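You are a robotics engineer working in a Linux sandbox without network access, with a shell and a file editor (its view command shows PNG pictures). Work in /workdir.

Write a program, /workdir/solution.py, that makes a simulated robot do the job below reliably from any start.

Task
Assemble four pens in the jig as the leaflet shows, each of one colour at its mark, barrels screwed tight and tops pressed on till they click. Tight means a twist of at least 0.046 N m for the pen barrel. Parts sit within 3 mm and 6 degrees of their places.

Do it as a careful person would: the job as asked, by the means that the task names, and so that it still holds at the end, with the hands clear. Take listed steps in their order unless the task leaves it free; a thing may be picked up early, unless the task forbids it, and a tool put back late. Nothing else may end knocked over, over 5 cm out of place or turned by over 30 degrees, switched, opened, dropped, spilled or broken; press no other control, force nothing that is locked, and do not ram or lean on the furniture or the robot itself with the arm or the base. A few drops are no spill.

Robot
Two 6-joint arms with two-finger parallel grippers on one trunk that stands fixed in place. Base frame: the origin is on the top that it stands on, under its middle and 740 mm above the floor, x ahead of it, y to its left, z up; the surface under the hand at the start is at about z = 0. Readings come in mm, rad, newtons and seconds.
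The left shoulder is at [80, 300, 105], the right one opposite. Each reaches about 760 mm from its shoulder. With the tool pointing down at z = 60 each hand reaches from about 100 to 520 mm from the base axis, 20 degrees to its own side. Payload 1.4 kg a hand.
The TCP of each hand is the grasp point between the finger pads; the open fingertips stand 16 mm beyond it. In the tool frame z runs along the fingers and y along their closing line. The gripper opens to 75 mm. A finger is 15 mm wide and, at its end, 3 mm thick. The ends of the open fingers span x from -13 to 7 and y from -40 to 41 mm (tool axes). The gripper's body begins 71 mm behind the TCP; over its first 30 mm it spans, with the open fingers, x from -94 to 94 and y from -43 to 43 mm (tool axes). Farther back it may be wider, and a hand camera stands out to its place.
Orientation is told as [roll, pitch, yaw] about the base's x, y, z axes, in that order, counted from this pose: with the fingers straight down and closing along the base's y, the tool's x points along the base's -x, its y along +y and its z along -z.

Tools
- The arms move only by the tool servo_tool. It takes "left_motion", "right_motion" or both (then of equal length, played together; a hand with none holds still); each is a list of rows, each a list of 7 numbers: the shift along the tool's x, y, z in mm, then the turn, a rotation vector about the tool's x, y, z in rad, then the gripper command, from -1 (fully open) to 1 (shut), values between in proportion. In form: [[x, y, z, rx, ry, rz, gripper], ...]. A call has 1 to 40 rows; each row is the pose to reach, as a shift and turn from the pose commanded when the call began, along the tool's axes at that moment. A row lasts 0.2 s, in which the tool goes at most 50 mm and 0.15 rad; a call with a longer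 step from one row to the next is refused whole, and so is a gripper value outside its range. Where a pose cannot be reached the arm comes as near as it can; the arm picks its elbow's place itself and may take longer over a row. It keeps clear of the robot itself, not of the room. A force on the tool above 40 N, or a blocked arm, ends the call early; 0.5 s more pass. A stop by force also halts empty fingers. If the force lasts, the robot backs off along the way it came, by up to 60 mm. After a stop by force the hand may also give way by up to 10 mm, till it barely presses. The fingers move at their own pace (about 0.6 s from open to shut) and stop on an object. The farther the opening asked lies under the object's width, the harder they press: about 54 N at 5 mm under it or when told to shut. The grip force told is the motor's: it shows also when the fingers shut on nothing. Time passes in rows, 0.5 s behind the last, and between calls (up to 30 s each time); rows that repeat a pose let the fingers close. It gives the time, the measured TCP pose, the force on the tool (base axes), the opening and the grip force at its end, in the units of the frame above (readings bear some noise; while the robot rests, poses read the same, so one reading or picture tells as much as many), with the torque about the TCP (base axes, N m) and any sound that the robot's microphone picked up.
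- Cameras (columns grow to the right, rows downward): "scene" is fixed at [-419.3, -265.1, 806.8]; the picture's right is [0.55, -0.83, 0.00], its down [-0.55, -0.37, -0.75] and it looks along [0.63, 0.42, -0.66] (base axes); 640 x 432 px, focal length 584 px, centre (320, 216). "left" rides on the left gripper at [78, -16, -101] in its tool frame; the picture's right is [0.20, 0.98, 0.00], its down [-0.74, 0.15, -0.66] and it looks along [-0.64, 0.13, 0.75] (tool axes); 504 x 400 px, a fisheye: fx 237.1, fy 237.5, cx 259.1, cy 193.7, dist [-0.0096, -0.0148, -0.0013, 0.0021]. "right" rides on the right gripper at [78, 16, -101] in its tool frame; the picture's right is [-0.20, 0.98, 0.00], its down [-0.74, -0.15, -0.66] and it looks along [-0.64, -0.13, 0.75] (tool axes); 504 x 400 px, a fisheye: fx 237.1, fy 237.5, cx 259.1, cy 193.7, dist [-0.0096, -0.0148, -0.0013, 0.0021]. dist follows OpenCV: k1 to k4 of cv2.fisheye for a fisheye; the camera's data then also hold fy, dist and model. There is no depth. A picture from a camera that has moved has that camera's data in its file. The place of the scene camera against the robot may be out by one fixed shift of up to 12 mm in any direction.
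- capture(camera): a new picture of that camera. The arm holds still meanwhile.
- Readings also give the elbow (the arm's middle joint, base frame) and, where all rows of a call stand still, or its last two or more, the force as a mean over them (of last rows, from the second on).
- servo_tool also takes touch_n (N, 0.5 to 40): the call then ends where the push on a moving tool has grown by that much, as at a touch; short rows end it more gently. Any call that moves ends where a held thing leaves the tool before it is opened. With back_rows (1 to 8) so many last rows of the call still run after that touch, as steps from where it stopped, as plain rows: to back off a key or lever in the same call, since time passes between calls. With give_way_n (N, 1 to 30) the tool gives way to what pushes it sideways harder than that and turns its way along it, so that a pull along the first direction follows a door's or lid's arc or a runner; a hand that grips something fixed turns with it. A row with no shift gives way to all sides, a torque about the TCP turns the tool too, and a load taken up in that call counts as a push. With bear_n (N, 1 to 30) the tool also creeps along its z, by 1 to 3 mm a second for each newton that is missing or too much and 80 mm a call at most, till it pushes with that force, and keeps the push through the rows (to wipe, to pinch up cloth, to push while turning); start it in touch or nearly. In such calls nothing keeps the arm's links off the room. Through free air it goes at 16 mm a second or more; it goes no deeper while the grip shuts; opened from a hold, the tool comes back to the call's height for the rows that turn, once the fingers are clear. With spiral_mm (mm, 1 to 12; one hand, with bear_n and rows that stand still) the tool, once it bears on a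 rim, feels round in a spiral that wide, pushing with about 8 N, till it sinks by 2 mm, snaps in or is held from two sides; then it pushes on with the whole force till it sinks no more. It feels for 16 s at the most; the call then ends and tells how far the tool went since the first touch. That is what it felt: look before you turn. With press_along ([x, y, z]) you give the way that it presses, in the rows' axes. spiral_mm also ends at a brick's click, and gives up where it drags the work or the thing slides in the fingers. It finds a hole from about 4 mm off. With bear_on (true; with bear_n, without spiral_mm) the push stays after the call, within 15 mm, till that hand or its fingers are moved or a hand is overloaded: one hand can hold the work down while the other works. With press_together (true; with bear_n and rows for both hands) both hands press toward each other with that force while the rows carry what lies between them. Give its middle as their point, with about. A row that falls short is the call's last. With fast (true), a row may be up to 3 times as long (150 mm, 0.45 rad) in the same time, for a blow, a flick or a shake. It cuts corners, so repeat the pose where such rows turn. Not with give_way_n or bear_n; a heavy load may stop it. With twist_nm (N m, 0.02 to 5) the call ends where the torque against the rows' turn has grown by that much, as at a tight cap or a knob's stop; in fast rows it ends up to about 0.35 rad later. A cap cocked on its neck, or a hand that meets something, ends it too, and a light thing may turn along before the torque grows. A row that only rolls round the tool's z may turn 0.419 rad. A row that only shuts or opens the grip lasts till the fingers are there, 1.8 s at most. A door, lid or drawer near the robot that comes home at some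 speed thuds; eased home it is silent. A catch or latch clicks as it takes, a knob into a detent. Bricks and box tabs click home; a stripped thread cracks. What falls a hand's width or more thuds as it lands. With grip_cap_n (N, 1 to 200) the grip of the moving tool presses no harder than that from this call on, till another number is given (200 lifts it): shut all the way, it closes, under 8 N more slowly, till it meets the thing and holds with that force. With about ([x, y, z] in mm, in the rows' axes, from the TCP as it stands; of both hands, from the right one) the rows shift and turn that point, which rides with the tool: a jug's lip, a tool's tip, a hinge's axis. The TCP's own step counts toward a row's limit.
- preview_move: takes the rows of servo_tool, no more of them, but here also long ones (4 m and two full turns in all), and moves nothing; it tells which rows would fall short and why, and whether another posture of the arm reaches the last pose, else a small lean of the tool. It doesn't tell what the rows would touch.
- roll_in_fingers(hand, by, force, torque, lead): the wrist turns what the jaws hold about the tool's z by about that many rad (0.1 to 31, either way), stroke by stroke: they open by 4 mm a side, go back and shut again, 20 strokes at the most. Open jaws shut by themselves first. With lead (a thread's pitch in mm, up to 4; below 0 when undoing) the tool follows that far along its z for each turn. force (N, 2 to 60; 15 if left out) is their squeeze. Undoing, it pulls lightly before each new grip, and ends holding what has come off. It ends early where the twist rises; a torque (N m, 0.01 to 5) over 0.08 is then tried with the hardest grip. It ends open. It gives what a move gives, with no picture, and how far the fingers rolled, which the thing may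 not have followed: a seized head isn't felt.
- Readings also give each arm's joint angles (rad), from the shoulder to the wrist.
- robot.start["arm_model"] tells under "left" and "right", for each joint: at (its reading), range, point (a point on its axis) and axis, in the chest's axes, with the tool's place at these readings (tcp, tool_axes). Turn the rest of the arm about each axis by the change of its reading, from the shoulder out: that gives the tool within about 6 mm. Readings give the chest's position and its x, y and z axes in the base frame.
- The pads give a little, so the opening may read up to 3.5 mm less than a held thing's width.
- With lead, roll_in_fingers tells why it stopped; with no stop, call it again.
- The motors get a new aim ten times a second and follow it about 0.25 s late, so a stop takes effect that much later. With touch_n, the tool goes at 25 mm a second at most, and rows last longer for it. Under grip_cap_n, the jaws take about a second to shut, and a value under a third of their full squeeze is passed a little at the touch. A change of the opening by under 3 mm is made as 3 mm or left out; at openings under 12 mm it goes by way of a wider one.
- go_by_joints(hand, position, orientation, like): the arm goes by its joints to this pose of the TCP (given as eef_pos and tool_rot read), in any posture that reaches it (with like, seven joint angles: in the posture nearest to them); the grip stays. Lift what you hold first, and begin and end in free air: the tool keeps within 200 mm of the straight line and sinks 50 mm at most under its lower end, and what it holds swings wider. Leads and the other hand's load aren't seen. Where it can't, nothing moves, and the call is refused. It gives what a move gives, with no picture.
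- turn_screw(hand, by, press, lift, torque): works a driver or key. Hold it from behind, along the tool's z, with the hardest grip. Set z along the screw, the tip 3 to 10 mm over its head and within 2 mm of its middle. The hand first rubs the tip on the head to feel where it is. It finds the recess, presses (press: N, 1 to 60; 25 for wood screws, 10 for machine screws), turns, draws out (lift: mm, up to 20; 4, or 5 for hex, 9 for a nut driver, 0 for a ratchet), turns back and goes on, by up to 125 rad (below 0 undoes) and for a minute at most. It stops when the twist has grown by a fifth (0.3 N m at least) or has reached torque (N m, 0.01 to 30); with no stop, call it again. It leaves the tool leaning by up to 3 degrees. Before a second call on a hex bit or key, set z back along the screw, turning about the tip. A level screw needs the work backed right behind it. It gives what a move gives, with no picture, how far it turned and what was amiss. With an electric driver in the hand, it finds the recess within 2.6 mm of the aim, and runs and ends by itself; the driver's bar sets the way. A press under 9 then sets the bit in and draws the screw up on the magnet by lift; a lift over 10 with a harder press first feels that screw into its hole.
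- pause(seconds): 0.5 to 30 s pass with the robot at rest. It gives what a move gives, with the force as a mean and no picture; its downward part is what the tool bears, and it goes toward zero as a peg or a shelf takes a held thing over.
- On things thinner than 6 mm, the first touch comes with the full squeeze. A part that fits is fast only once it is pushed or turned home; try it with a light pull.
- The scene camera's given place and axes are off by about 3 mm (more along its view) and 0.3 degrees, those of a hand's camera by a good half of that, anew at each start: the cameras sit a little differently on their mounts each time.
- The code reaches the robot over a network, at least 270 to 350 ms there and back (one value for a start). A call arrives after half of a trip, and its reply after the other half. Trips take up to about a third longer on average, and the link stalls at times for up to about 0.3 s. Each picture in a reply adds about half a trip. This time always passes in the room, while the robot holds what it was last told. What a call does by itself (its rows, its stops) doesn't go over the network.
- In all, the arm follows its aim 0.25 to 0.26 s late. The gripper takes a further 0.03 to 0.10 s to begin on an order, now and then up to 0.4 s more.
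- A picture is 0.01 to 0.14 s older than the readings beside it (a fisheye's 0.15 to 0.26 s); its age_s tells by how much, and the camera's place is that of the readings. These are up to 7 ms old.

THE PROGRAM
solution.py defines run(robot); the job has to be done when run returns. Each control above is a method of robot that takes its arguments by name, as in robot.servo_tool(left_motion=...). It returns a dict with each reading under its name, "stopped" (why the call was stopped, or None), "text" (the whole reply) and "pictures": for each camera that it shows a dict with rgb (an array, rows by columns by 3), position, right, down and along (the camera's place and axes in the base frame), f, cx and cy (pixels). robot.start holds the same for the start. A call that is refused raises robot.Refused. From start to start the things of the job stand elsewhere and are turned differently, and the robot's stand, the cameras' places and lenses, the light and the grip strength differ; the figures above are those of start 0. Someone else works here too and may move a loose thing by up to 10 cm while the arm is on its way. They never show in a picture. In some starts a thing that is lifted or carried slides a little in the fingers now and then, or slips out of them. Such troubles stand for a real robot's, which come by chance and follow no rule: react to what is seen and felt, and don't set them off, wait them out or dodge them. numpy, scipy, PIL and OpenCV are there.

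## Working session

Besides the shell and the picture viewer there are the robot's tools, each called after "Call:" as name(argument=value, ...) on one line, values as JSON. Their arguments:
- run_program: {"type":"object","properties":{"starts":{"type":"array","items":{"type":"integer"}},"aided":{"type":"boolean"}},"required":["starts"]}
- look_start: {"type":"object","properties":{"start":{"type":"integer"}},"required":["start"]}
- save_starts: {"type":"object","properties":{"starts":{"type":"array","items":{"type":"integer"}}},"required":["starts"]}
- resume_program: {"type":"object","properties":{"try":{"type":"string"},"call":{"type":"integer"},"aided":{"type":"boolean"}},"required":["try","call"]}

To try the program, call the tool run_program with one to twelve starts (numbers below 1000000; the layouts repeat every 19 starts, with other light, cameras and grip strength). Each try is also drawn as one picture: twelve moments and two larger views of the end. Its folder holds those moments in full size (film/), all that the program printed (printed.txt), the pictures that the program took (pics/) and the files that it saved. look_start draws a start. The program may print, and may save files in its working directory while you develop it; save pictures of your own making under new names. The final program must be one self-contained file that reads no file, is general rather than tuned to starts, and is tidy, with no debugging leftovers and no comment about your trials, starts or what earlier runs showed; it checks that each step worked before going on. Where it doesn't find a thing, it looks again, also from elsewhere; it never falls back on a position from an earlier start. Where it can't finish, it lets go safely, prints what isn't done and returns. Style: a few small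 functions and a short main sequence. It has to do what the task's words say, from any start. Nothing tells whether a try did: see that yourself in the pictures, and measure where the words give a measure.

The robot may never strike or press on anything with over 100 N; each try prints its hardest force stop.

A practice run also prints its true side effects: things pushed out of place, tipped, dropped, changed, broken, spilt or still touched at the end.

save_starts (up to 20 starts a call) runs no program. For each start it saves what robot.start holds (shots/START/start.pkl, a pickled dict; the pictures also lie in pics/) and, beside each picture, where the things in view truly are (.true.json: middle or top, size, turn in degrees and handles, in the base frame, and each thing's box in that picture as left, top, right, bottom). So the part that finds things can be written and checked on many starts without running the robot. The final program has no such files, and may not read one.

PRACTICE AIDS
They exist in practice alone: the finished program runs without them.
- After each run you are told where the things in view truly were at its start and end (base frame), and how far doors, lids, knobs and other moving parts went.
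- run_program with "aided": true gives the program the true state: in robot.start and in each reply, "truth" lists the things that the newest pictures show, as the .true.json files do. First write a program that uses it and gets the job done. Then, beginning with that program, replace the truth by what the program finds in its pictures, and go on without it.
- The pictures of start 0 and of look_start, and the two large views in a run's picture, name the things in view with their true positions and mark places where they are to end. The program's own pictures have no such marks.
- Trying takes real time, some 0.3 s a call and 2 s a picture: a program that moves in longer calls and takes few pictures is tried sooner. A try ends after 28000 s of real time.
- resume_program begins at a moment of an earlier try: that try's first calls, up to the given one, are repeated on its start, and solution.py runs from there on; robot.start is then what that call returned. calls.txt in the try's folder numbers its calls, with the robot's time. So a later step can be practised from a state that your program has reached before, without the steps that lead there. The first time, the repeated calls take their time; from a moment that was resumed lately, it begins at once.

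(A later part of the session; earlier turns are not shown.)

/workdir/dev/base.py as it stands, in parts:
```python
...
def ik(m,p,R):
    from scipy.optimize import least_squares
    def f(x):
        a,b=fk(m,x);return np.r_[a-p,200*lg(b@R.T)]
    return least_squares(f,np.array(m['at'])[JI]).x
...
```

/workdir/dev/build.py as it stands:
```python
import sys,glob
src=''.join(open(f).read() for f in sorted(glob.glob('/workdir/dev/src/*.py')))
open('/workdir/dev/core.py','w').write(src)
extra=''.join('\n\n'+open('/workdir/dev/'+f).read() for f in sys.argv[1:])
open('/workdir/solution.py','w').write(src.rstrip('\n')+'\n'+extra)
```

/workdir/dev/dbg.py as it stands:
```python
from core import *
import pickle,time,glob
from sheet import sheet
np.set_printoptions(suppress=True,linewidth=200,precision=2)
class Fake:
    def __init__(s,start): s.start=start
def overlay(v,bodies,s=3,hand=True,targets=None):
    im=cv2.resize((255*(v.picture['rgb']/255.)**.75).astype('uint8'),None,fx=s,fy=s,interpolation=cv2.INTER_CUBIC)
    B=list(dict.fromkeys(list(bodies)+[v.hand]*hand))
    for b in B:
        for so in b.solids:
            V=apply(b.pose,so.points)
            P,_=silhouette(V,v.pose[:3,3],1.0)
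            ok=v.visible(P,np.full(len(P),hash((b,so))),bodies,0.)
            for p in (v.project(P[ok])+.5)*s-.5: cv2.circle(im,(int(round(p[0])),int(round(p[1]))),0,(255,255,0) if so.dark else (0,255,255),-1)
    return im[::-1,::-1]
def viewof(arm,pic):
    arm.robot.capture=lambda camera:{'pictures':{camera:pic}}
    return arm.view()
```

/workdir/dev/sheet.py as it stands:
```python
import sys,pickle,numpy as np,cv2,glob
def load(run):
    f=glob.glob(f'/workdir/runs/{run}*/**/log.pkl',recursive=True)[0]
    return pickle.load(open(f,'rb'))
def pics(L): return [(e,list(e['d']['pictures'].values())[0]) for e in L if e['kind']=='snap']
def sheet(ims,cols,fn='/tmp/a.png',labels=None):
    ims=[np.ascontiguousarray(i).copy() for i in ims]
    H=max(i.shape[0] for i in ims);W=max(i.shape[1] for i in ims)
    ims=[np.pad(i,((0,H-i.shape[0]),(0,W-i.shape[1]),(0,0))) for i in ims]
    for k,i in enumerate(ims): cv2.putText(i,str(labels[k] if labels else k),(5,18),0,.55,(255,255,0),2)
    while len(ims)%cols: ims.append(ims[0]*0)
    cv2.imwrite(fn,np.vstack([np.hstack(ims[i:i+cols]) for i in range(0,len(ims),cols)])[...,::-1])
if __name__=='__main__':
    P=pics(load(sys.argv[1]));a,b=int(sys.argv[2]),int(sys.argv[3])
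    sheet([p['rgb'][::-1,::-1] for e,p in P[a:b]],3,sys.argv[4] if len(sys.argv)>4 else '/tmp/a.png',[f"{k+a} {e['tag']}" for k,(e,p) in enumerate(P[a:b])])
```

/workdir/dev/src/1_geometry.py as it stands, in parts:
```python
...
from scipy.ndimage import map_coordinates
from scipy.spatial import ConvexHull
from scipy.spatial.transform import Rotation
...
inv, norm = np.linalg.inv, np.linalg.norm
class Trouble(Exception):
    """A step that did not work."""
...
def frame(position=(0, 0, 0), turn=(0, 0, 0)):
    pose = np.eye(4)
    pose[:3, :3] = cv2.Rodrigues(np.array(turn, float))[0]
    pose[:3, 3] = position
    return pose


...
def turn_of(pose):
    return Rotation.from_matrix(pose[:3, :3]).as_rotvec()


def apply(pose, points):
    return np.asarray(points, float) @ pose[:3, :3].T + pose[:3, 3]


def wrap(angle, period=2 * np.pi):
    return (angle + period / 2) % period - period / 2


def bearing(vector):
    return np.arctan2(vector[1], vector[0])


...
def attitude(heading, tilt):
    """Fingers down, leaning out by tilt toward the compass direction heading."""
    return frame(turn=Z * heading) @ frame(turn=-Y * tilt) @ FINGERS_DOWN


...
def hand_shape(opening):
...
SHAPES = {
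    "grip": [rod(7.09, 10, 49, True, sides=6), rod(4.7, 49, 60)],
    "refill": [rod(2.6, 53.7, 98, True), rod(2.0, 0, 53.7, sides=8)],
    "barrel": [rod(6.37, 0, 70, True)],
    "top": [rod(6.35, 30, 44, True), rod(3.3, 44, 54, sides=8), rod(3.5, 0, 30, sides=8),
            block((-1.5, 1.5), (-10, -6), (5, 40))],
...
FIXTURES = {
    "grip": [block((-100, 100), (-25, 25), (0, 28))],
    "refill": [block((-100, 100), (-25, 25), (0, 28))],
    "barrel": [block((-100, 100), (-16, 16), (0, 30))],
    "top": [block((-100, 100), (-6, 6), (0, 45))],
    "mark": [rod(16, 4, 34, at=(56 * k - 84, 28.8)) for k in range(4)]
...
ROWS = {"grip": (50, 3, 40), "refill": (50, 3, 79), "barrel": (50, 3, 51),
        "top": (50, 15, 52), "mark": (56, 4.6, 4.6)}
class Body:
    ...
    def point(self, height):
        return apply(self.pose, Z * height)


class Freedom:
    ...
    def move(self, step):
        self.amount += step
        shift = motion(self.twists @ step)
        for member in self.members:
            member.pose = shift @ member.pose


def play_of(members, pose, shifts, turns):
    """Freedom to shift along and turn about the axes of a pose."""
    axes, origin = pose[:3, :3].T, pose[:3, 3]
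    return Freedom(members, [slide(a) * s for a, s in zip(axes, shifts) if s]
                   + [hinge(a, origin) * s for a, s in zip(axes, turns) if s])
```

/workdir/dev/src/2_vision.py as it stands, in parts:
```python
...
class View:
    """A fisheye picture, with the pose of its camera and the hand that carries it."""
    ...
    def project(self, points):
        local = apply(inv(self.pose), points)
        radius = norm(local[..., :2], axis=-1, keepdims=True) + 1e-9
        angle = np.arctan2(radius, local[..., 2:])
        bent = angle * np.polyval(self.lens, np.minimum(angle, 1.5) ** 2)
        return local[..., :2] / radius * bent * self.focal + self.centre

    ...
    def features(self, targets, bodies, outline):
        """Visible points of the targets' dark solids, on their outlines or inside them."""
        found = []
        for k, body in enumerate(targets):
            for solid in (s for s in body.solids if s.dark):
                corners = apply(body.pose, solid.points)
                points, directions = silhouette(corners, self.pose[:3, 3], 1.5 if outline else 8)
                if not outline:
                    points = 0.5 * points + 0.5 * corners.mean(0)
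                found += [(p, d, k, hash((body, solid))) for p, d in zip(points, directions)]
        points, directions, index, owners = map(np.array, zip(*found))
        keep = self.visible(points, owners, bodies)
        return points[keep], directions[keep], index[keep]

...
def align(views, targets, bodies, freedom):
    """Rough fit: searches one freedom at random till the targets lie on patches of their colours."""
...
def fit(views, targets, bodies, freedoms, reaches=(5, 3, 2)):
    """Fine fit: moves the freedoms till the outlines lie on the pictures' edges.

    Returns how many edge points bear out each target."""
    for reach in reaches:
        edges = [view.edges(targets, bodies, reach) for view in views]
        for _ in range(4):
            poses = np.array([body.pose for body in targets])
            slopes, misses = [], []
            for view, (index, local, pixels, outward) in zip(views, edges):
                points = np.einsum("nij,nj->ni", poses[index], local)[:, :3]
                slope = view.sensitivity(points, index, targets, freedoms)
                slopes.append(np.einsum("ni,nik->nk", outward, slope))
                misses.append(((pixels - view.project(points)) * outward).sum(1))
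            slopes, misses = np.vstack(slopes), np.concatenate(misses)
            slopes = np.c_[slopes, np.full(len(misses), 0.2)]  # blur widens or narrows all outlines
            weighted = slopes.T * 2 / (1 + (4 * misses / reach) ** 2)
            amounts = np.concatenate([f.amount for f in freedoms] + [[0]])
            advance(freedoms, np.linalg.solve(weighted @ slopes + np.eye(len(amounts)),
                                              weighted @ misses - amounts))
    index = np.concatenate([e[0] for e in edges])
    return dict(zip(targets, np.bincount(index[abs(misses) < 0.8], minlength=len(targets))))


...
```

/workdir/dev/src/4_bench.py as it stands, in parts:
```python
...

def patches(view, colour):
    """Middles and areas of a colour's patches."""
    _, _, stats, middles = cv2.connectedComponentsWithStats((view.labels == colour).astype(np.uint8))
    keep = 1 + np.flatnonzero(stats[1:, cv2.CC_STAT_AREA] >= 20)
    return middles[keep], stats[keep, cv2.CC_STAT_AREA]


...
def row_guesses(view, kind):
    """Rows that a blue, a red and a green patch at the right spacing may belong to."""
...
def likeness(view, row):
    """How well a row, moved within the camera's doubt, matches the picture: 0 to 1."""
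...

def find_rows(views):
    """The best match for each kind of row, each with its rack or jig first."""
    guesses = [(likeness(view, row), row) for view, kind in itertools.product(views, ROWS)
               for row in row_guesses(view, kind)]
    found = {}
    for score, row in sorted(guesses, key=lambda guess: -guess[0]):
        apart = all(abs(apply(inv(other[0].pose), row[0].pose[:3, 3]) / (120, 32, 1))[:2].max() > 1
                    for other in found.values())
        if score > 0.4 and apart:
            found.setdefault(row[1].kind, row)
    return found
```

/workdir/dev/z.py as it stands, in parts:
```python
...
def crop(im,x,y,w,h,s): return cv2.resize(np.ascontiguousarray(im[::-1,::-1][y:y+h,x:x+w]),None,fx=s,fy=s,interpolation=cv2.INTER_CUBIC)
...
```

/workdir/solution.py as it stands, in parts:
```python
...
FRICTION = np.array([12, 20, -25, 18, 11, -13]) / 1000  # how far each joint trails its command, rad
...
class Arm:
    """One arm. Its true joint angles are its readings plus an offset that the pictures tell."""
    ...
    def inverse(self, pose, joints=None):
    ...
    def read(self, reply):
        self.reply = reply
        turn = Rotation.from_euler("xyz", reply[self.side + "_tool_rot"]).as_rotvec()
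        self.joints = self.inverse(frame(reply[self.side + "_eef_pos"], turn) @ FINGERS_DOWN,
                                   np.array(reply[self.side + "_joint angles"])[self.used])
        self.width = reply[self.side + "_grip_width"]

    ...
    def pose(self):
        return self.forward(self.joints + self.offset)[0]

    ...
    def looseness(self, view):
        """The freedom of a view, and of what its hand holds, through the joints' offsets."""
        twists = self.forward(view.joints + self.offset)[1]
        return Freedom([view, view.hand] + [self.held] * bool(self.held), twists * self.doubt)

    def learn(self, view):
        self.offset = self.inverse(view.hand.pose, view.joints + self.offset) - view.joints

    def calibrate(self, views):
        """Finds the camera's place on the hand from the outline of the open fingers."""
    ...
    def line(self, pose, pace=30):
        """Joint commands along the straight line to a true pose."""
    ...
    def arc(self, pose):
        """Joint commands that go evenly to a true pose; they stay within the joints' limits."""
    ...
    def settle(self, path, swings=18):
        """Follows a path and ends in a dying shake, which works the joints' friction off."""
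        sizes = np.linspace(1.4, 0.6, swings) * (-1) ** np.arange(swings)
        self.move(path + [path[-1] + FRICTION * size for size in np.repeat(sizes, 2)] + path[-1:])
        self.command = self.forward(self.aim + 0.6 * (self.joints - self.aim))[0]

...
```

```bash
cd /workdir/dev/src; python3 - <<'E'
def sub(f,a,b):
    s=open(f).read();assert a in s,(f,a);open(f,'w').write(s.replace(a,b))
s=open('4_bench.py').read()
s=s[:s.index('def find_rows')]+'''def find_rows(view, known):
    """Adds the rows that a view shows well to the known ones."""
    guesses = [(likeness(view, row), row) for kind in ROWS for row in row_guesses(view, kind)
               if norm((row[0].pose - view.pose)[:2, 3]) < 300]
    taken = [row[0].pose for row in known.values()]
    for score, row in sorted(guesses, key=lambda guess: -guess[0]):
        apart = all(abs(apply(inv(pose), row[0].pose[:3, 3])[:2] / (120, 36)).max() > 1 for pose in taken)
        if score > 0.6 and apart:
            taken.append(row[0].pose)
            known.setdefault(row[1].kind, row)


class Bench:
    """Both arms, and where everything is as far as the pictures have told."""

    def __init__(self, robot):
        self.arms = [Arm(robot, "left"), Arm(robot, "right")]
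        self.rows = {}

    @property
    def bodies(self):
        return [body for row in self.rows.values() for body in row]

    @property
    def landmarks(self):
        held = [arm.held for arm in self.arms]
        return [body for body in self.bodies if body not in held]

    def part(self, kind, colour):
        return next(body for body in self.rows[kind][1:] if body.colour == colour)

    def socket(self, colour):
        """The pose of the socket behind a colour's mark, at the height of the table."""
        return self.part("mark", colour).pose @ frame((0, 28.8, -ROWS["mark"][1]))

    def survey(self):
        """Finds the jig and the racks, looking from more places while any is missing."""
        views = []
        for number, (x, y, z, heading) in enumerate(VIEWPOINTS):
            if number >= 3 and len(self.rows) == len(ROWS):
                break
            for arm in self.arms:
                side = np.sign(arm.pivots[0, 1])
                arm.move(arm.arc(frame((x, y * side, z)) @ attitude(heading * side, 0.25)) + [])
                arm.move([arm.aim] * 3)
                view = arm.view()
                views.append(view)
                if number < 3:
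                    arm.calibrate([v for v in views if v.arm is arm])
                if self.rows:
                    freedom = arm.looseness(view)
                    align([view], self.bodies, self.bodies, freedom)
                    fit([view], self.bodies, self.bodies, [freedom])
                find_rows(view, self.rows)
                if self.rows:
                    self.adjust(views)
                    arm.learn(view)
        missing = [kind for kind in ROWS if kind not in self.rows]
        if missing:
            raise Trouble("could not find the row of " + ", ".join(kind + "s" for kind in missing))
        self.find_hexagons(views)
        self.centre(views)

    def adjust(self, views, extra=()):
        rows = [play_of(row, row[0].pose, (10, 10, 0), (0, 0, 0.05)) for row in self.rows.values()]
        leans = [play_of([part], part.pose, (0.3, 0.3, 0), (0.02, 0.02, 0)) for part in self.rows.get("refill", [])[1:]]
        fit(views, self.bodies, self.bodies, [v.arm.looseness(v) for v in views] + rows + leans, (7, 5, 3, 2))

    def find_hexagons(self, views):
        """How each grip is turned shows in its width from different sides."""
        for grip in self.rows["grip"][1:]:
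            start, results = grip.pose, []
            for angle in np.radians(np.arange(0, 60, 12)):
                grip.pose = start @ frame(turn=Z * angle)
                freedom = play_of([grip], grip.pose, (0.3, 0.3, 0), (0, 0, 0.2))
                results.append((fit(views, [grip], self.bodies, [freedom], (2, 2))[grip], grip.pose))
            grip.pose = max(results, key=lambda result: result[0])[1]

    def centre(self, views):
        """Shifts the whole map to where each arm's joint offsets come out most alike in all views."""
        def shift(x):
            return frame((x[0], x[1], 0), Z * x[2] / 300)

        def misfit(x):
            offsets = [np.array([arm.inverse(shift(x) @ v.hand.pose, v.joints) - v.joints
                                 for v in views if v.arm is arm]) for arm in self.arms]
            return np.concatenate([(o - 0.9 * o.mean(0)).ravel() for o in offsets])

        best = shift(least_squares(misfit, np.ones(3), diff_step=0.01).x)
        for thing in self.bodies + views + [view.hand for view in views]:
            thing.pose = best @ thing.pose
        for view in views:
            view.arm.learn(view)
            view.arm.doubt = 0.012

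    def look(self, arms, loose=()):
        """Takes a picture with each arm; updates the arms, what they hold, and the loose freedoms."""
        views = [arm.view() for arm in arms]
        bodies = self.bodies + [view.hand for view in views]
        holders = [view for view in views if view.arm.held]
        for view in holders:
            view.arm.held.pose = view.hand.pose @ view.arm.hold
        freedoms = [view.arm.looseness(view) for view in views]
        for view, freedom in zip(views, freedoms):
            align([view], self.landmarks, bodies, freedom)
        for view in holders:
            freedoms.append(play_of([view.arm.held], view.hand.pose @ PINCH, (1.5, 0.3, 1.5), (0.015, 0.05, 0.02)))
            align(views, [view.arm.held], bodies, freedoms[-1])
        self.support = fit(views, self.bodies, bodies, freedoms + list(loose))
        for view in views:
            view.arm.learn(view)
        for view in holders:
            view.arm.hold = inv(view.hand.pose) @ view.arm.held.pose
        self.views = views


'''
s=s.replace('''def patches(''','''# Where the left hand looks from (x, y, z, heading); the right one does so mirrored.
VIEWPOINTS = [(260, 225, 170, 0), (270, 170, 150, -0.6), (250, 260, 150, 0.4), (310, 130, 170, 0),
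              (200, 200, 160, 0), (300, 320, 170, -0.2), (210, 110, 160, 0), (220, 330, 160, 0)]
PINCH = frame(8 * Z)  # the middle of the pads, in the tool's frame


def patches(''',1)
open('4_bench.py','w').write(s)
sub('1_geometry.py','from scipy.spatial import ConvexHull','from scipy.optimize import least_squares\nfrom scipy.spatial import ConvexHull')
sub('2_vision.py','np.bincount(index[abs(misses) < 0.8], minlength=len(targets))','np.bincount(index, np.exp(-(misses / 0.8) ** 2), len(targets))')
sub('2_vision.py','''        points, directions, index, owners = map(np.array, zip(*found))''','''        points, directions, index, owners = map(np.array, zip(*found))''')
E
cat > ../hook.py <<'E'
import sys, pickle, copy, time
np.set_printoptions(suppress=True, linewidth=200, precision=2)
LOG = []
def snap(bench, tag, views=None):
    views = views or bench.views
    LOG.append(dict(tag=tag, time=bench.arms[0].reply.get('time'),
        views=[dict(picture=v.picture, pose=v.pose.copy(), hand=v.hand.pose.copy(), width=v.width if hasattr(v,'width') else 75, side=v.arm.side, joints=v.joints, truth=getattr(v,'truth',None)) for v in views],
        bodies=[(k, b.kind, b.colour, b.pose.copy()) for k, row in bench.rows.items() for b in row],
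        arms=[dict(offset=a.offset.copy(), mount=a.mount, held=str(a.held), hold=a.hold, aim=a.aim, joints=a.joints) for a in bench.arms]))
    print('   [snap %d %s]' % (len(LOG) - 1, tag))
CALLS = []
class Spy:
    def __init__(s, robot): s.r = robot; s.start = robot.start; s.Refused = robot.Refused; s.last = None
    def __getattr__(s, name):
        def call(**kw):
            d = getattr(s.r, name)(**kw); s.last = d
            CALLS.append((name, kw, {k: v for k, v in d.items() if k != 'pictures'}))
            if d.get('stopped'): print('   STOP', name, d['stopped'])
            extra = [l for l in d.get('text', '').split('\n') if any(w in l.lower() for w in ('sound', 'heard', 'click', 'thud', 'crack', 'short', 'slip', 'left the'))]
            if extra: print('   TEXT', len(CALLS), extra)
            return d
        return call
_view = Arm.view
def view_(s):
    v = _view(s); v.width = s.width; v.truth = s.robot.last.get('truth'); return v
Arm.view = view_
_centre = Bench.centre
def centre_(s, views):
    _centre(s, views); snap(s, 'survey', views)
    for k, row in s.rows.items():
        print(k, row[0].pose[:2, 3], np.degrees(bearing(row[0].pose[:, 0])).round(1), [b.colour for b in row[1:]],
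              np.degrees([bearing(b.pose[:, 0]) for b in row[1:]]) % 60 if k == 'grip' else '')
    for v in views: print(v.arm.side, 1000 * (v.arm.inverse(v.hand.pose, v.joints) - v.joints))
    for a in s.arms: print('mount', (a.mount - a.nominal_mount)[:3, 3])
Bench.centre = centre_
def dump():
    pickle.dump(dict(log=LOG, calls=CALLS), open('log.pkl', 'wb'))
E
cat > ../e1.py <<'E'
def gap(arm, pose):
    d = pose[:3, 3] - arm.pose[:3, 3]
    return np.r_[d, np.degrees(turn_of(pose @ inv(arm.pose)))]
def run(robot):
    robot = Spy(robot)
    try:
        b = Bench(robot)
        for a in b.arms:
            a.move(a.line(frame((330, a.pose[1, 3], 180)) @ attitude(0, 0.3)))
        b.survey()
        L, R = b.arms
        for kind, colour, arm, eye, h, head, tilt in (('grip', 'black', L, R, 41, -30, 5), ('refill', 'blue', L, R, 85, -30, 15), ('barrel', 'red', R, L, 58, 40, 20), ('top', 'green', R, L, 40, 70, 20)):
            part = b.part(kind, colour); side = np.sign(arm.pivots[0, 1]); head = np.radians(head)
            eye.move(eye.arc(frame((250, -side * 200, 150)) @ attitude(side * 0.7, 0.3)))
            if kind == 'grip': head += wrap(bearing(part.pose[:, 0]) - head, np.pi / 3)
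            def grasp(): return frame(part.point(h)) @ attitude(head, np.radians(tilt)) @ inv(PINCH)
            arm.opening = 40
            arm.move(arm.arc(frame(Z * 70) @ grasp()))
            arm.settle(arm.line(frame(Z * 40) @ grasp()), 6)
            b.look([arm]); snap(b, 'hover ' + kind); print(gap(arm, frame(Z * 40) @ grasp()), 1000 * arm.offset)
            for k in range(3):
                arm.settle(arm.line(grasp(), 15))
                b.look([arm], [play_of([part], part.pose, (0.5, 0.5, 0), (0.01, 0.01, 0))]); snap(b, 'at ' + kind)
                print(gap(arm, grasp()), 1000 * arm.offset, part.point(h), b.support[part])
                if norm(gap(arm, grasp())[:2]) < 0.7: break
            home = arm.pose
            arm.grip(0, 25); print('width', arm.width, arm.reply[arm.side + '_gripper_force'], gap(arm, home))
            arm.held, arm.hold = part, inv(arm.pose) @ part.pose; rest = part.pose
            b.look([arm]); snap(b, 'shut ' + kind); print(part.point(h), part.pose[:3, 2])
            arm.move(arm.line(frame(Z * 50) @ home, 8)); print(gap(arm, frame(Z * 50) @ home))
            b.look([arm]); snap(b, 'lift ' + kind); print(arm.width, (inv(PINCH) @ arm.hold @ [0, 0, h, 1])[:3], arm.hold[:3, 2])
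            arm.move(arm.line(frame(Z * 80) @ home))
            show = frame(b.socket('red' if side > 0 else 'green')[:3, 3] + Z * (50 + h if kind != 'top' else 120)) @ attitude(-side * 1.0, np.radians(tilt)) @ inv(PINCH)
            arm.move(arm.arc(frame(Z * 30) @ show)); arm.settle(arm.line(show), 6)
            b.look([arm, eye]); snap(b, 'show ' + kind); print(arm.width, (inv(PINCH) @ arm.hold @ [0, 0, h, 1])[:3], arm.hold[:3, 2], b.support[part])
            eye.move(eye.arc(frame((250, show[1, 3] - side * 130, show[2, 3] - 10)) @ attitude(side * 1.2, 0.55)) + [])
            eye.move([eye.aim] * 3)
            b.look([arm, eye]); snap(b, 'near ' + kind); print(arm.width, (inv(PINCH) @ arm.hold @ [0, 0, h, 1])[:3], arm.hold[:3, 2], b.support[part])
            eye.move(eye.arc(frame((250, -side * 200, 150)) @ attitude(side * 0.7, 0.3)))
            arm.move(arm.line(frame(Z * 30) @ show))
            up = {'grip': 32, 'refill': 32, 'barrel': 34, 'top': 38}[kind]
            arm.move(arm.arc(frame(Z * 80) @ home))
            for k in range(3):
                arm.settle(arm.line(frame(Z * up) @ rest @ inv(arm.hold), 15))
                b.look([arm]); snap(b, 'back ' + kind); print(part.point(0) - rest[:3, 3], part.pose[:3, 2])
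            path = arm.line(rest @ inv(arm.hold), 1.5)
            arm.move([q + FRICTION * 1.0 * (-1) ** (k // 2) for k, q in enumerate(path)] + path[-1:])
            b.look([arm]); snap(b, 'in ' + kind); print(part.point(0) - rest[:3, 3], part.pose[:3, 2])
            arm.grip(40); arm.held = None; part.pose = rest
            arm.move(arm.line(frame(Z * 70) @ home))
    finally:
        dump()
E
cd ..; python3 build.py hook.py e1.py; python3 -c "import ast;ast.parse(open('/workdir/solution.py').read())"
cat >> dbg.py <<'E'
def loadlog(run):
    f=sorted(glob.glob(f'/workdir/runs/{run}*/log.pkl'))[-1];return pickle.load(open(f,'rb'))
def restore(e):
    B=[Body(kind,c,FIXTURES[k] if kind=='fixture' else SHAPES[kind],p) for k,kind,c,p in e['bodies']]
    V=[View(v['picture'],v['pose'],Body('hand','black',hand_shape(v['width']),v['hand'])) for v in e['views']]
    return B,V
def show(run,ks,s=2,cols=2,crop=None,fn='/tmp/a.png',plain=False):
    L=loadlog(run)['log'] if isinstance(run,str) else run;ims=[];lab=[]
    for k in ks:
        e=L[k];B,V=restore(e)
        for v,d in zip(V,e['views']):
            im=overlay(v,[] if plain else B+([w.hand for w in V] if len(V)<3 else []),s,hand=not plain)
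            if crop is not None:
                if callable(crop): c,w,h=crop(e,B,v,d)
                else: c,w,h=np.array(crop[:2]),crop[2],crop[3]
                im=cv2.getRectSubPix(np.ascontiguousarray(im),(int(w*s),int(h*s)),tuple(map(float,np.array(c)*s)))
            ims.append(im);lab.append(f"{k} {e['tag']} {d['side']}")
    sheet(ims,cols,fn,lab)
def around(name,height,w,h):
    def f(e,B,v,d):
        b=[b for b in B if str(b)==name][0];return np.array([503,399])-v.project(b.point(height)),w,h
    return f
E
```

```text
(no output)
```

Call:
run_program(starts=[0], aided=true)

```text
start 0: the program ran to its end; ended at 534 s after 198 calls; force stops 0; side effects: none; picture: runs/006_start0/film.png
truly, at the start (base frame, mm): pen grip middle [305.0, 205.0, 33.0], turned -90.0 degrees; ink refill middle [254.0, 264.0, 52.0], turned -90.0 degrees; pen grip middle [205.0, 205.0, 33.0], turned -80.0 degrees; ink refill middle [354.0, 264.0, 52.0], turned -90.0 degrees; pen grip middle [355.0, 205.0, 33.0], turned -70.0 degrees; pen grip middle [255.0, 205.0, 33.0], turned -60.0 degrees; ink refill middle [304.0, 264.0, 52.0], turned -90.0 degrees; pen barrel middle [355.0, -160.0, 38.0], turned -90.0 degrees; pen top middle [205.0, -232.0, 42.0], turned -90.0 degrees; pen barrel middle [255.0, -160.0, 38.0], turned -90.0 degrees; pen top middle [305.0, -232.0, 42.0], turned -90.0 degrees; pen barrel middle [305.0, -160.0, 38.0], turned -90.0 degrees; pen top middle [255.0, -232.0, 42.0], turned -90.0 degrees; pen barrel middle [205.0, -160.0, 38.0], turned -90.0 degrees; pen top middle [355.0, -232.0, 42.0], turned -90.0 degrees; large thumb nut middle [280.0, 430.0, 16.0], turned 90.0 degrees
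truly, at the end (base frame, mm): pen grip middle [305.0, 205.0, 33.0], turned -90.0 degrees; ink refill middle [254.0, 264.0, 52.0], turned -91.0 degrees; pen grip middle [205.0, 205.0, 33.0], turned -80.0 degrees; ink refill middle [354.0, 264.0, 52.0], turned -90.0 degrees; pen grip middle [355.0, 205.0, 33.0], turned -70.0 degrees; ink refill middle [204.0, 264.0, 52.0], turned -90.0 degrees; pen grip middle [257.0, 204.0, 33.0], turned -61.0 degrees; ink refill middle [304.0, 264.0, 52.0], turned -90.0 degrees; pen barrel middle [355.0, -160.0, 38.0], turned -90.0 degrees; pen top middle [205.0, -232.0, 42.0], turned -90.0 degrees; pen barrel middle [267.0, -150.0, 59.0], turned -91.0 degrees; pen top middle [305.0, -232.0, 42.0], turned -90.0 degrees; pen barrel middle [305.0, -160.0, 38.0], turned -90.0 degrees; pen top middle [223.0, -192.0, 6.0], turned -114.0 degrees; pen barrel middle [205.0, -160.0, 38.0], turned -90.0 degrees; pen top middle [355.0, -232.0, 42.0], turned -90.0 degrees
fill]
[ 0.28  0.33 32.86] [-0.02 -0.01  1.  ]
   [snap 22 in refill]
[-2.79  1.3   1.22] [-0.01 -0.02  1.  ]
   [snap 23 hover barrel]
[ 2.15 16.99 -8.84  2.09 -1.37  4.12] [ -6.32  -0.22  -4.29 -18.47  26.16  39.73]
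   [snap 24 at barrel]
[ 1.32  9.13 -3.67  0.85 -0.69  1.73] [ -5.79   1.55  -6.07 -17.53  25.75  37.6 ] [ 262.65 -162.69   61.  ] 64.23776868320631
   [snap 25 at barrel]
[ 1.22  4.49 -3.47  0.17  0.02  0.81] [ -6.53   0.53  -5.09 -17.44  26.56  37.65] [ 262.85 -162.57   61.  ] 62.996507250251064
   [snap 26 at barrel]
[ 1.94  3.87 -0.23  0.36 -0.08  0.46] [ -4.91   0.25  -5.49 -17.26  27.27  38.24] [ 262.9  -162.51   61.  ] 61.82260512141293
width 13.0 23.0 [-0.13 -2.9  -0.22 -0.29 -0.19 -0.24]
   [snap 27 shut barrel]
[ 263.42 -163.25   61.67] [-0.02 -0.04  1.  ]
[ 0.28 -0.82  7.26  0.2  -0.83  0.06]
   [snap 28 lift barrel]
13.0 [-3.29 -0.09  0.34] [-0.27  0.   -0.96]
   [snap 29 show barrel]
13.0 [-5.02 -0.13 -3.6 ] [-0.33 -0.01 -0.94] 129.03191537042187
   [snap 30 near barrel]
13.0 [-5.41 -0.12 -3.68] [-0.34 -0.   -0.94] 109.04802191995118
   [snap 31 back barrel]
[ 0.81  0.54 35.73] [-0.01 -0.02  1.  ]
   [snap 32 back barrel]
[-0.56 -2.   34.12] [-0. -0.  1.]
   [snap 33 back barrel]
[-1.86 -2.93 33.67] [0. 0. 1.]
   [snap 34 in barrel]
[23.77 17.46 21.35] [-0.07 -0.02  1.  ]
   [snap 35 hover top]
[ 0.58  0.77 -0.24  0.06 -0.4   0.17] [  0.09   0.38  -7.63 -17.78  21.77  45.04]
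   [snap 36 at top]
[ 0.64  2.25  0.16  0.29 -0.   -0.08] [ -4.36   2.1  -10.17 -15.47  21.22  41.98] [ 261.8 -232.9   55. ] 11.282103353526743
   [snap 37 at top]
[-0.5   1.44 -0.01  0.13 -0.14  0.36] [ -1.36   4.96 -11.52 -15.33  22.3   45.66] [ 261.7  -233.26   55.  ] 11.018459089750415
   [snap 38 at top]
[ 0.43  1.25  0.28 -0.62  0.25  0.16] [ -4.89   2.69  -9.88 -16.56  20.78  44.72] [ 261.53 -233.48   55.  ] 11.630563016072314
width 12.4 21.7 [ 0.17 -1.63 -0.5   0.21 -0.13 -0.13]
   [snap 39 shut top]
[ 261.14 -235.31   55.79] [-0.01 -0.01  1.  ]
[ 1.6  -0.04  6.53  0.49 -0.95 -0.01]
   [snap 40 lift top]
12.4 [-0.84 -0.65 -0.38] [-0.34 -0.   -0.94]
   [snap 41 show top]
12.4 [-2.58 -0.66  1.5 ] [-0.35 -0.   -0.94] 16.685475712753735
   [snap 42 near top]
12.4 [-2.74 -0.58  1.5 ] [-0.35 -0.   -0.94] 4.094574480124191
   [snap 43 back top]
[ 0.41  1.19 39.23] [ 0.   -0.01  1.  ]
   [snap 44 back top]
[-1.22 -2.46 36.63] [ 0. -0.  1.]
   [snap 45 back top]
[-0.93 -2.36 37.57] [-0.   -0.01  1.  ]
   [snap 46 in top]
[ 0.39 -2.69  6.67] [-0.01  0.    1.  ]
```

```bash
cd /workdir/dev; head -75 ../runs/006_start0/printed.txt; python3 -c "
from dbg import *
show('006',[0],s=2,cols=3)
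L=loadlog('006');print(L['calls'][5][2]['text'])
for i,(n,kw,d) in enumerate(L['calls']):
    if 'grip_cap_n' in kw: print(i,d['text']);break
"
```

```text
   [snap 0 survey]
barrel [ 287.66 -162.97] -0.6 ['black', 'red', 'green', 'blue'] 
top [ 286.74 -232.86] -0.7 ['blue', 'green', 'red', 'black'] 
mark [210.39  17.44] -90.5 ['blue', 'red', 'green', 'black'] 
refill [291.74 262.27] -0.6 ['green', 'blue', 'black', 'red'] 
grip [290.83 202.24] -0.6 ['red', 'black', 'blue', 'green'] [13.07 28.78  0.79 18.83]
left [ 22.36 -11.11  -4.62 -43.99  17.33   1.77]
right [ -5.45  -3.4   -4.21 -16.28  24.34  41.33]
left [ 15.87  -3.87  -6.26 -46.02  17.11  -0.55]
right [ -6.06  -2.01  -4.55 -17.09  28.53  42.72]
left [ 19.09 -14.37  -0.69 -46.99   8.16  -5.37]
right [  1.88  -0.42  -8.35 -12.76  25.45  42.71]
left [ 16.56 -11.15   0.52 -47.65  15.12  -0.8 ]
right [ -2.49   7.62 -17.21  -3.4   29.83  43.01]
left [ 22.95  -3.25 -11.91 -38.8   15.95   5.63]
right [ -5.69  -3.27  -3.2  -16.66  28.52  40.84]
left [ 30.92 -13.02  -6.69 -40.25  27.21   7.06]
right [ -8.94  -5.93  -0.48 -18.03  13.06  42.  ]
left [ 21.32  -2.65  -6.98 -41.98  18.     3.33]
right [ -2.9   -2.39  -0.75 -14.11  32.25  43.37]
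left [ 23.22 -11.86  -6.04 -43.12  16.78   2.64]
right [ -6.19  -4.44  -0.49 -20.77  14.2   44.27]
mount [-0.37 -1.02  0.17]
mount [ 4.85  2.09 -2.94]
   [snap 1 hover grip]
[ 0.76 -1.98  3.32 -0.02 -0.27 -0.18] [ 16.66  -5.63  -4.03 -48.99  15.62   0.15]
   [snap 2 at grip]
[ 1.33 -0.04 -0.14 -0.06 -0.22  0.15] [ 19.65  -5.81  -3.61 -48.35  15.19   0.01] [265.62 202.57  44.  ] 27.439549659727245
   [snap 3 at grip]
[ 0.93 -0.35 -0.13 -0.03  0.07 -0.19] [ 19.7   -6.1   -2.82 -49.15  16.25  -0.37] [265.59 202.52  44.  ] 26.43078442732121
   [snap 4 at grip]
[ 0.84 -0.51  0.24 -0.03  0.2   0.08] [ 20.14  -5.73  -3.91 -48.81  16.22   0.32] [265.69 202.44  44.  ] 26.09376564501978
width 12.4 19.3 [-0.79  0.47 -0.02 -0.08 -0.1   0.03]
   [snap 5 shut grip]
[265.17 202.71  44.12] [-0.  0.  1.]
[ 0.77  0.36  5.95 -0.4  -0.87  0.26]
   [snap 6 lift grip]
12.4 [-1.87  0.22 -2.32] [-0.01 -0.01 -1.  ]
   [snap 7 show grip]
12.2 [-0.44  0.05 -5.87] [-0.04 -0.   -1.  ] 36.87752432210279
   TEXT 71 ['right hand out of reach, approached as far as the arm can: row 9 (row 9: the arm would meet the other arm; short by 6.0 mm and 0.035 rad)']
   [snap 8 near grip]
12.2 [-0.76  0.06 -5.76] [-0.02 -0.   -1.  ] 13.145171197507931
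   [snap 9 back grip]
[-1.2  -1.4  34.95] [-0.01  0.    1.  ]
   [snap 10 back grip]
[ 1.07 -0.14 32.45] [-0.01  0.01  1.  ]
   [snap 11 back grip]
[-2.07  0.61 32.1 ] [0. 0. 1.]
   [snap 12 in grip]
[-0.26 -0.03  5.65] [-0.  0.  1.]
   [snap 13 hover refill]
[ 1.13  0.67  0.4  -0.29  0.22  0.01] [ 21.76  -8.8   -5.89 -45.17  17.74   1.64]
   [snap 14 at refill]
[ 0.48 -0.04 -0.9   0.25  0.29 -0.25] [ 21.75 -10.21  -4.01 -46.1   15.3    2.58] [264.53 261.41  87.96] 59.42672832910644
width 9.1 0.0 [-0.86  1.2  -0.06 -0.03 -0.08  0.19]
   [snap 15 shut refill]
[264.6  261.85  87.82] [-0.03  0.01  1.  ]
[ 0.52 -1.06  3.87 -0.1   0.12 -0.06]
   [snap 16 lift refill]
4.6 [-0.07  0.14  1.08] [-0.23  0.   -0.97]
   [snap 17 show refill]
4.6 [-0.15  0.12  0.48] [-0.24  0.01 -0.97] 38.031069874211646
   [snap 18 near refill]
4.6 [-0.06  0.11  0.42] [-0.24  0.01 -0.97] 27.077399119340438
   [snap 19 back refill]
[-1.64 -1.32 35.01] [-0.02 -0.01  1.  ]
   [snap 20 back refill]
[-2.06 -1.17 31.35] [-0.01 -0.01  1.  ]
   [snap 21 back refill]
[ 0.28  0.33 32.86] [-0.02 -0.01  1.  ]
   [snap 22 in refill]
[-2.79  1.3   1.22] [-0.01 -0.02  1.  ]
   [snap 23 hover barrel]
[ 2.15 16.99 -8.84  2.09 -1.37  4.12] [ -6.32  -0.22  -4.29 -18.47  26.16  39.73]
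time: 11.2
left_eef_pos: [266.9, 224.0, 171.8]
left_tool_rot: [-0.014, -0.26, 0.0]
left_wrist_force: [4.7, -0.2, 2.8]
left_ft_torque: [-0.11, -0.06, -0.08]
left_grip_width: 75.0
left_gripper_force: 0.0
left_joint angles: [0.342, -0.25, 0.0, 1.841, 1.3, 1.644, 0.332]
left_elbow: [18.0, 314.9, 361.0]
right_eef_pos: [266.3, -224.4, 171.7]
right_tool_rot: [0.01, -0.26, 0.004]
right_wrist_force: [4.6, -0.1, 3.4]
right_ft_torque: [0.09, -0.05, 0.08]
right_grip_width: 75.0
right_gripper_force: 0.0
right_joint angles: [0.344, -0.251, 0.0, 1.843, 1.3, 1.648, 0.33]
right_elbow: [17.1, -315.3, 361.0]
right joints allow a turn about the tool's z of: [1.745, -2.618]
chest position: [-0.0, -0.1, 105.2]
chest axes: [[1.0, 0.0, 0.0], [0.0, 1.0, 0.0], [0.0, 0.0, 1.0]]
61 time: 163.5
left_eef_pos: [253.7, 210.2, 51.2]
left_tool_rot: [-0.019, -0.031, -0.527]
left_wrist_force: [-1.4, 0.3, 0.3]
left_mean force: [-1.68, 0.44, -0.95]
left_ft_torque: [0.02, -0.01, 0.01]
left_grip_width: 12.4
left_gripper_force: 19.3
left_joint angles: [0.435, -0.038, 0.0, 2.157, 0.993, 1.548, -0.093]
left_elbow: [68.8, 296.0, 369.0]
right_eef_pos: [239.8, -201.1, 148.8]
right_tool_rot: [0.012, -0.274, 0.74]
right_wrist_force: [-1.3, -0.7, -0.3]
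right_mean force: [-0.91, -1.02, 0.04]
right_ft_torque: [0.0, 0.05, -0.03]
right_grip_width: 75.0
right_gripper_force: 0.1
right_joint angles: [0.489, -0.33, 0.0, 1.991, 1.216, 1.491, -0.243]
right_elbow: [2.0, -331.0, 355.0]
left joints allow a turn about the tool's z of: [2.094, -2.269]
chest position: [-0.0, -0.1, 105.2]
chest axes: [[1.0, 0.0, 0.0], [0.0, 1.0, 0.0], [0.0, 0.0, 1.0]]
```

View /tmp/a.png

```text
read_image /tmp/a.png failed: ret.returncode=1, ret.stderr=b'convert: the picture is 3024x4800 pixels; each side may be at most 4096\n'
```

```bash
cd /workdir/dev; python3 -c "
from dbg import *
L=loadlog('006')['log']
import sheet as S
ims=[]
for ks,name,h in (((7,8),'black grip',30),((17,18),'blue refill',45),((29,30),'red barrel',35),((41,42),'green top',27)):
    for k in ks:
        e=L[k];B,V=restore(e)
        for v,d in zip(V,e['views']):
            if k==ks[1] and v is V[0]: continue
            c,w,hh=around(name,h,64,112)(e,B,v,d)
            for im in (overlay(v,[],5,False),overlay(v,B+[w_.hand for w_ in V],5)):
                ims.append(cv2.getRectSubPix(np.ascontiguousarray(im),(w*5,hh*5),tuple(map(float,c*5))))
sheet(ims[:12],6,'/tmp/a.png');sheet(ims[12:],6,'/tmp/b.png')
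"
```

```text
(no output)
```

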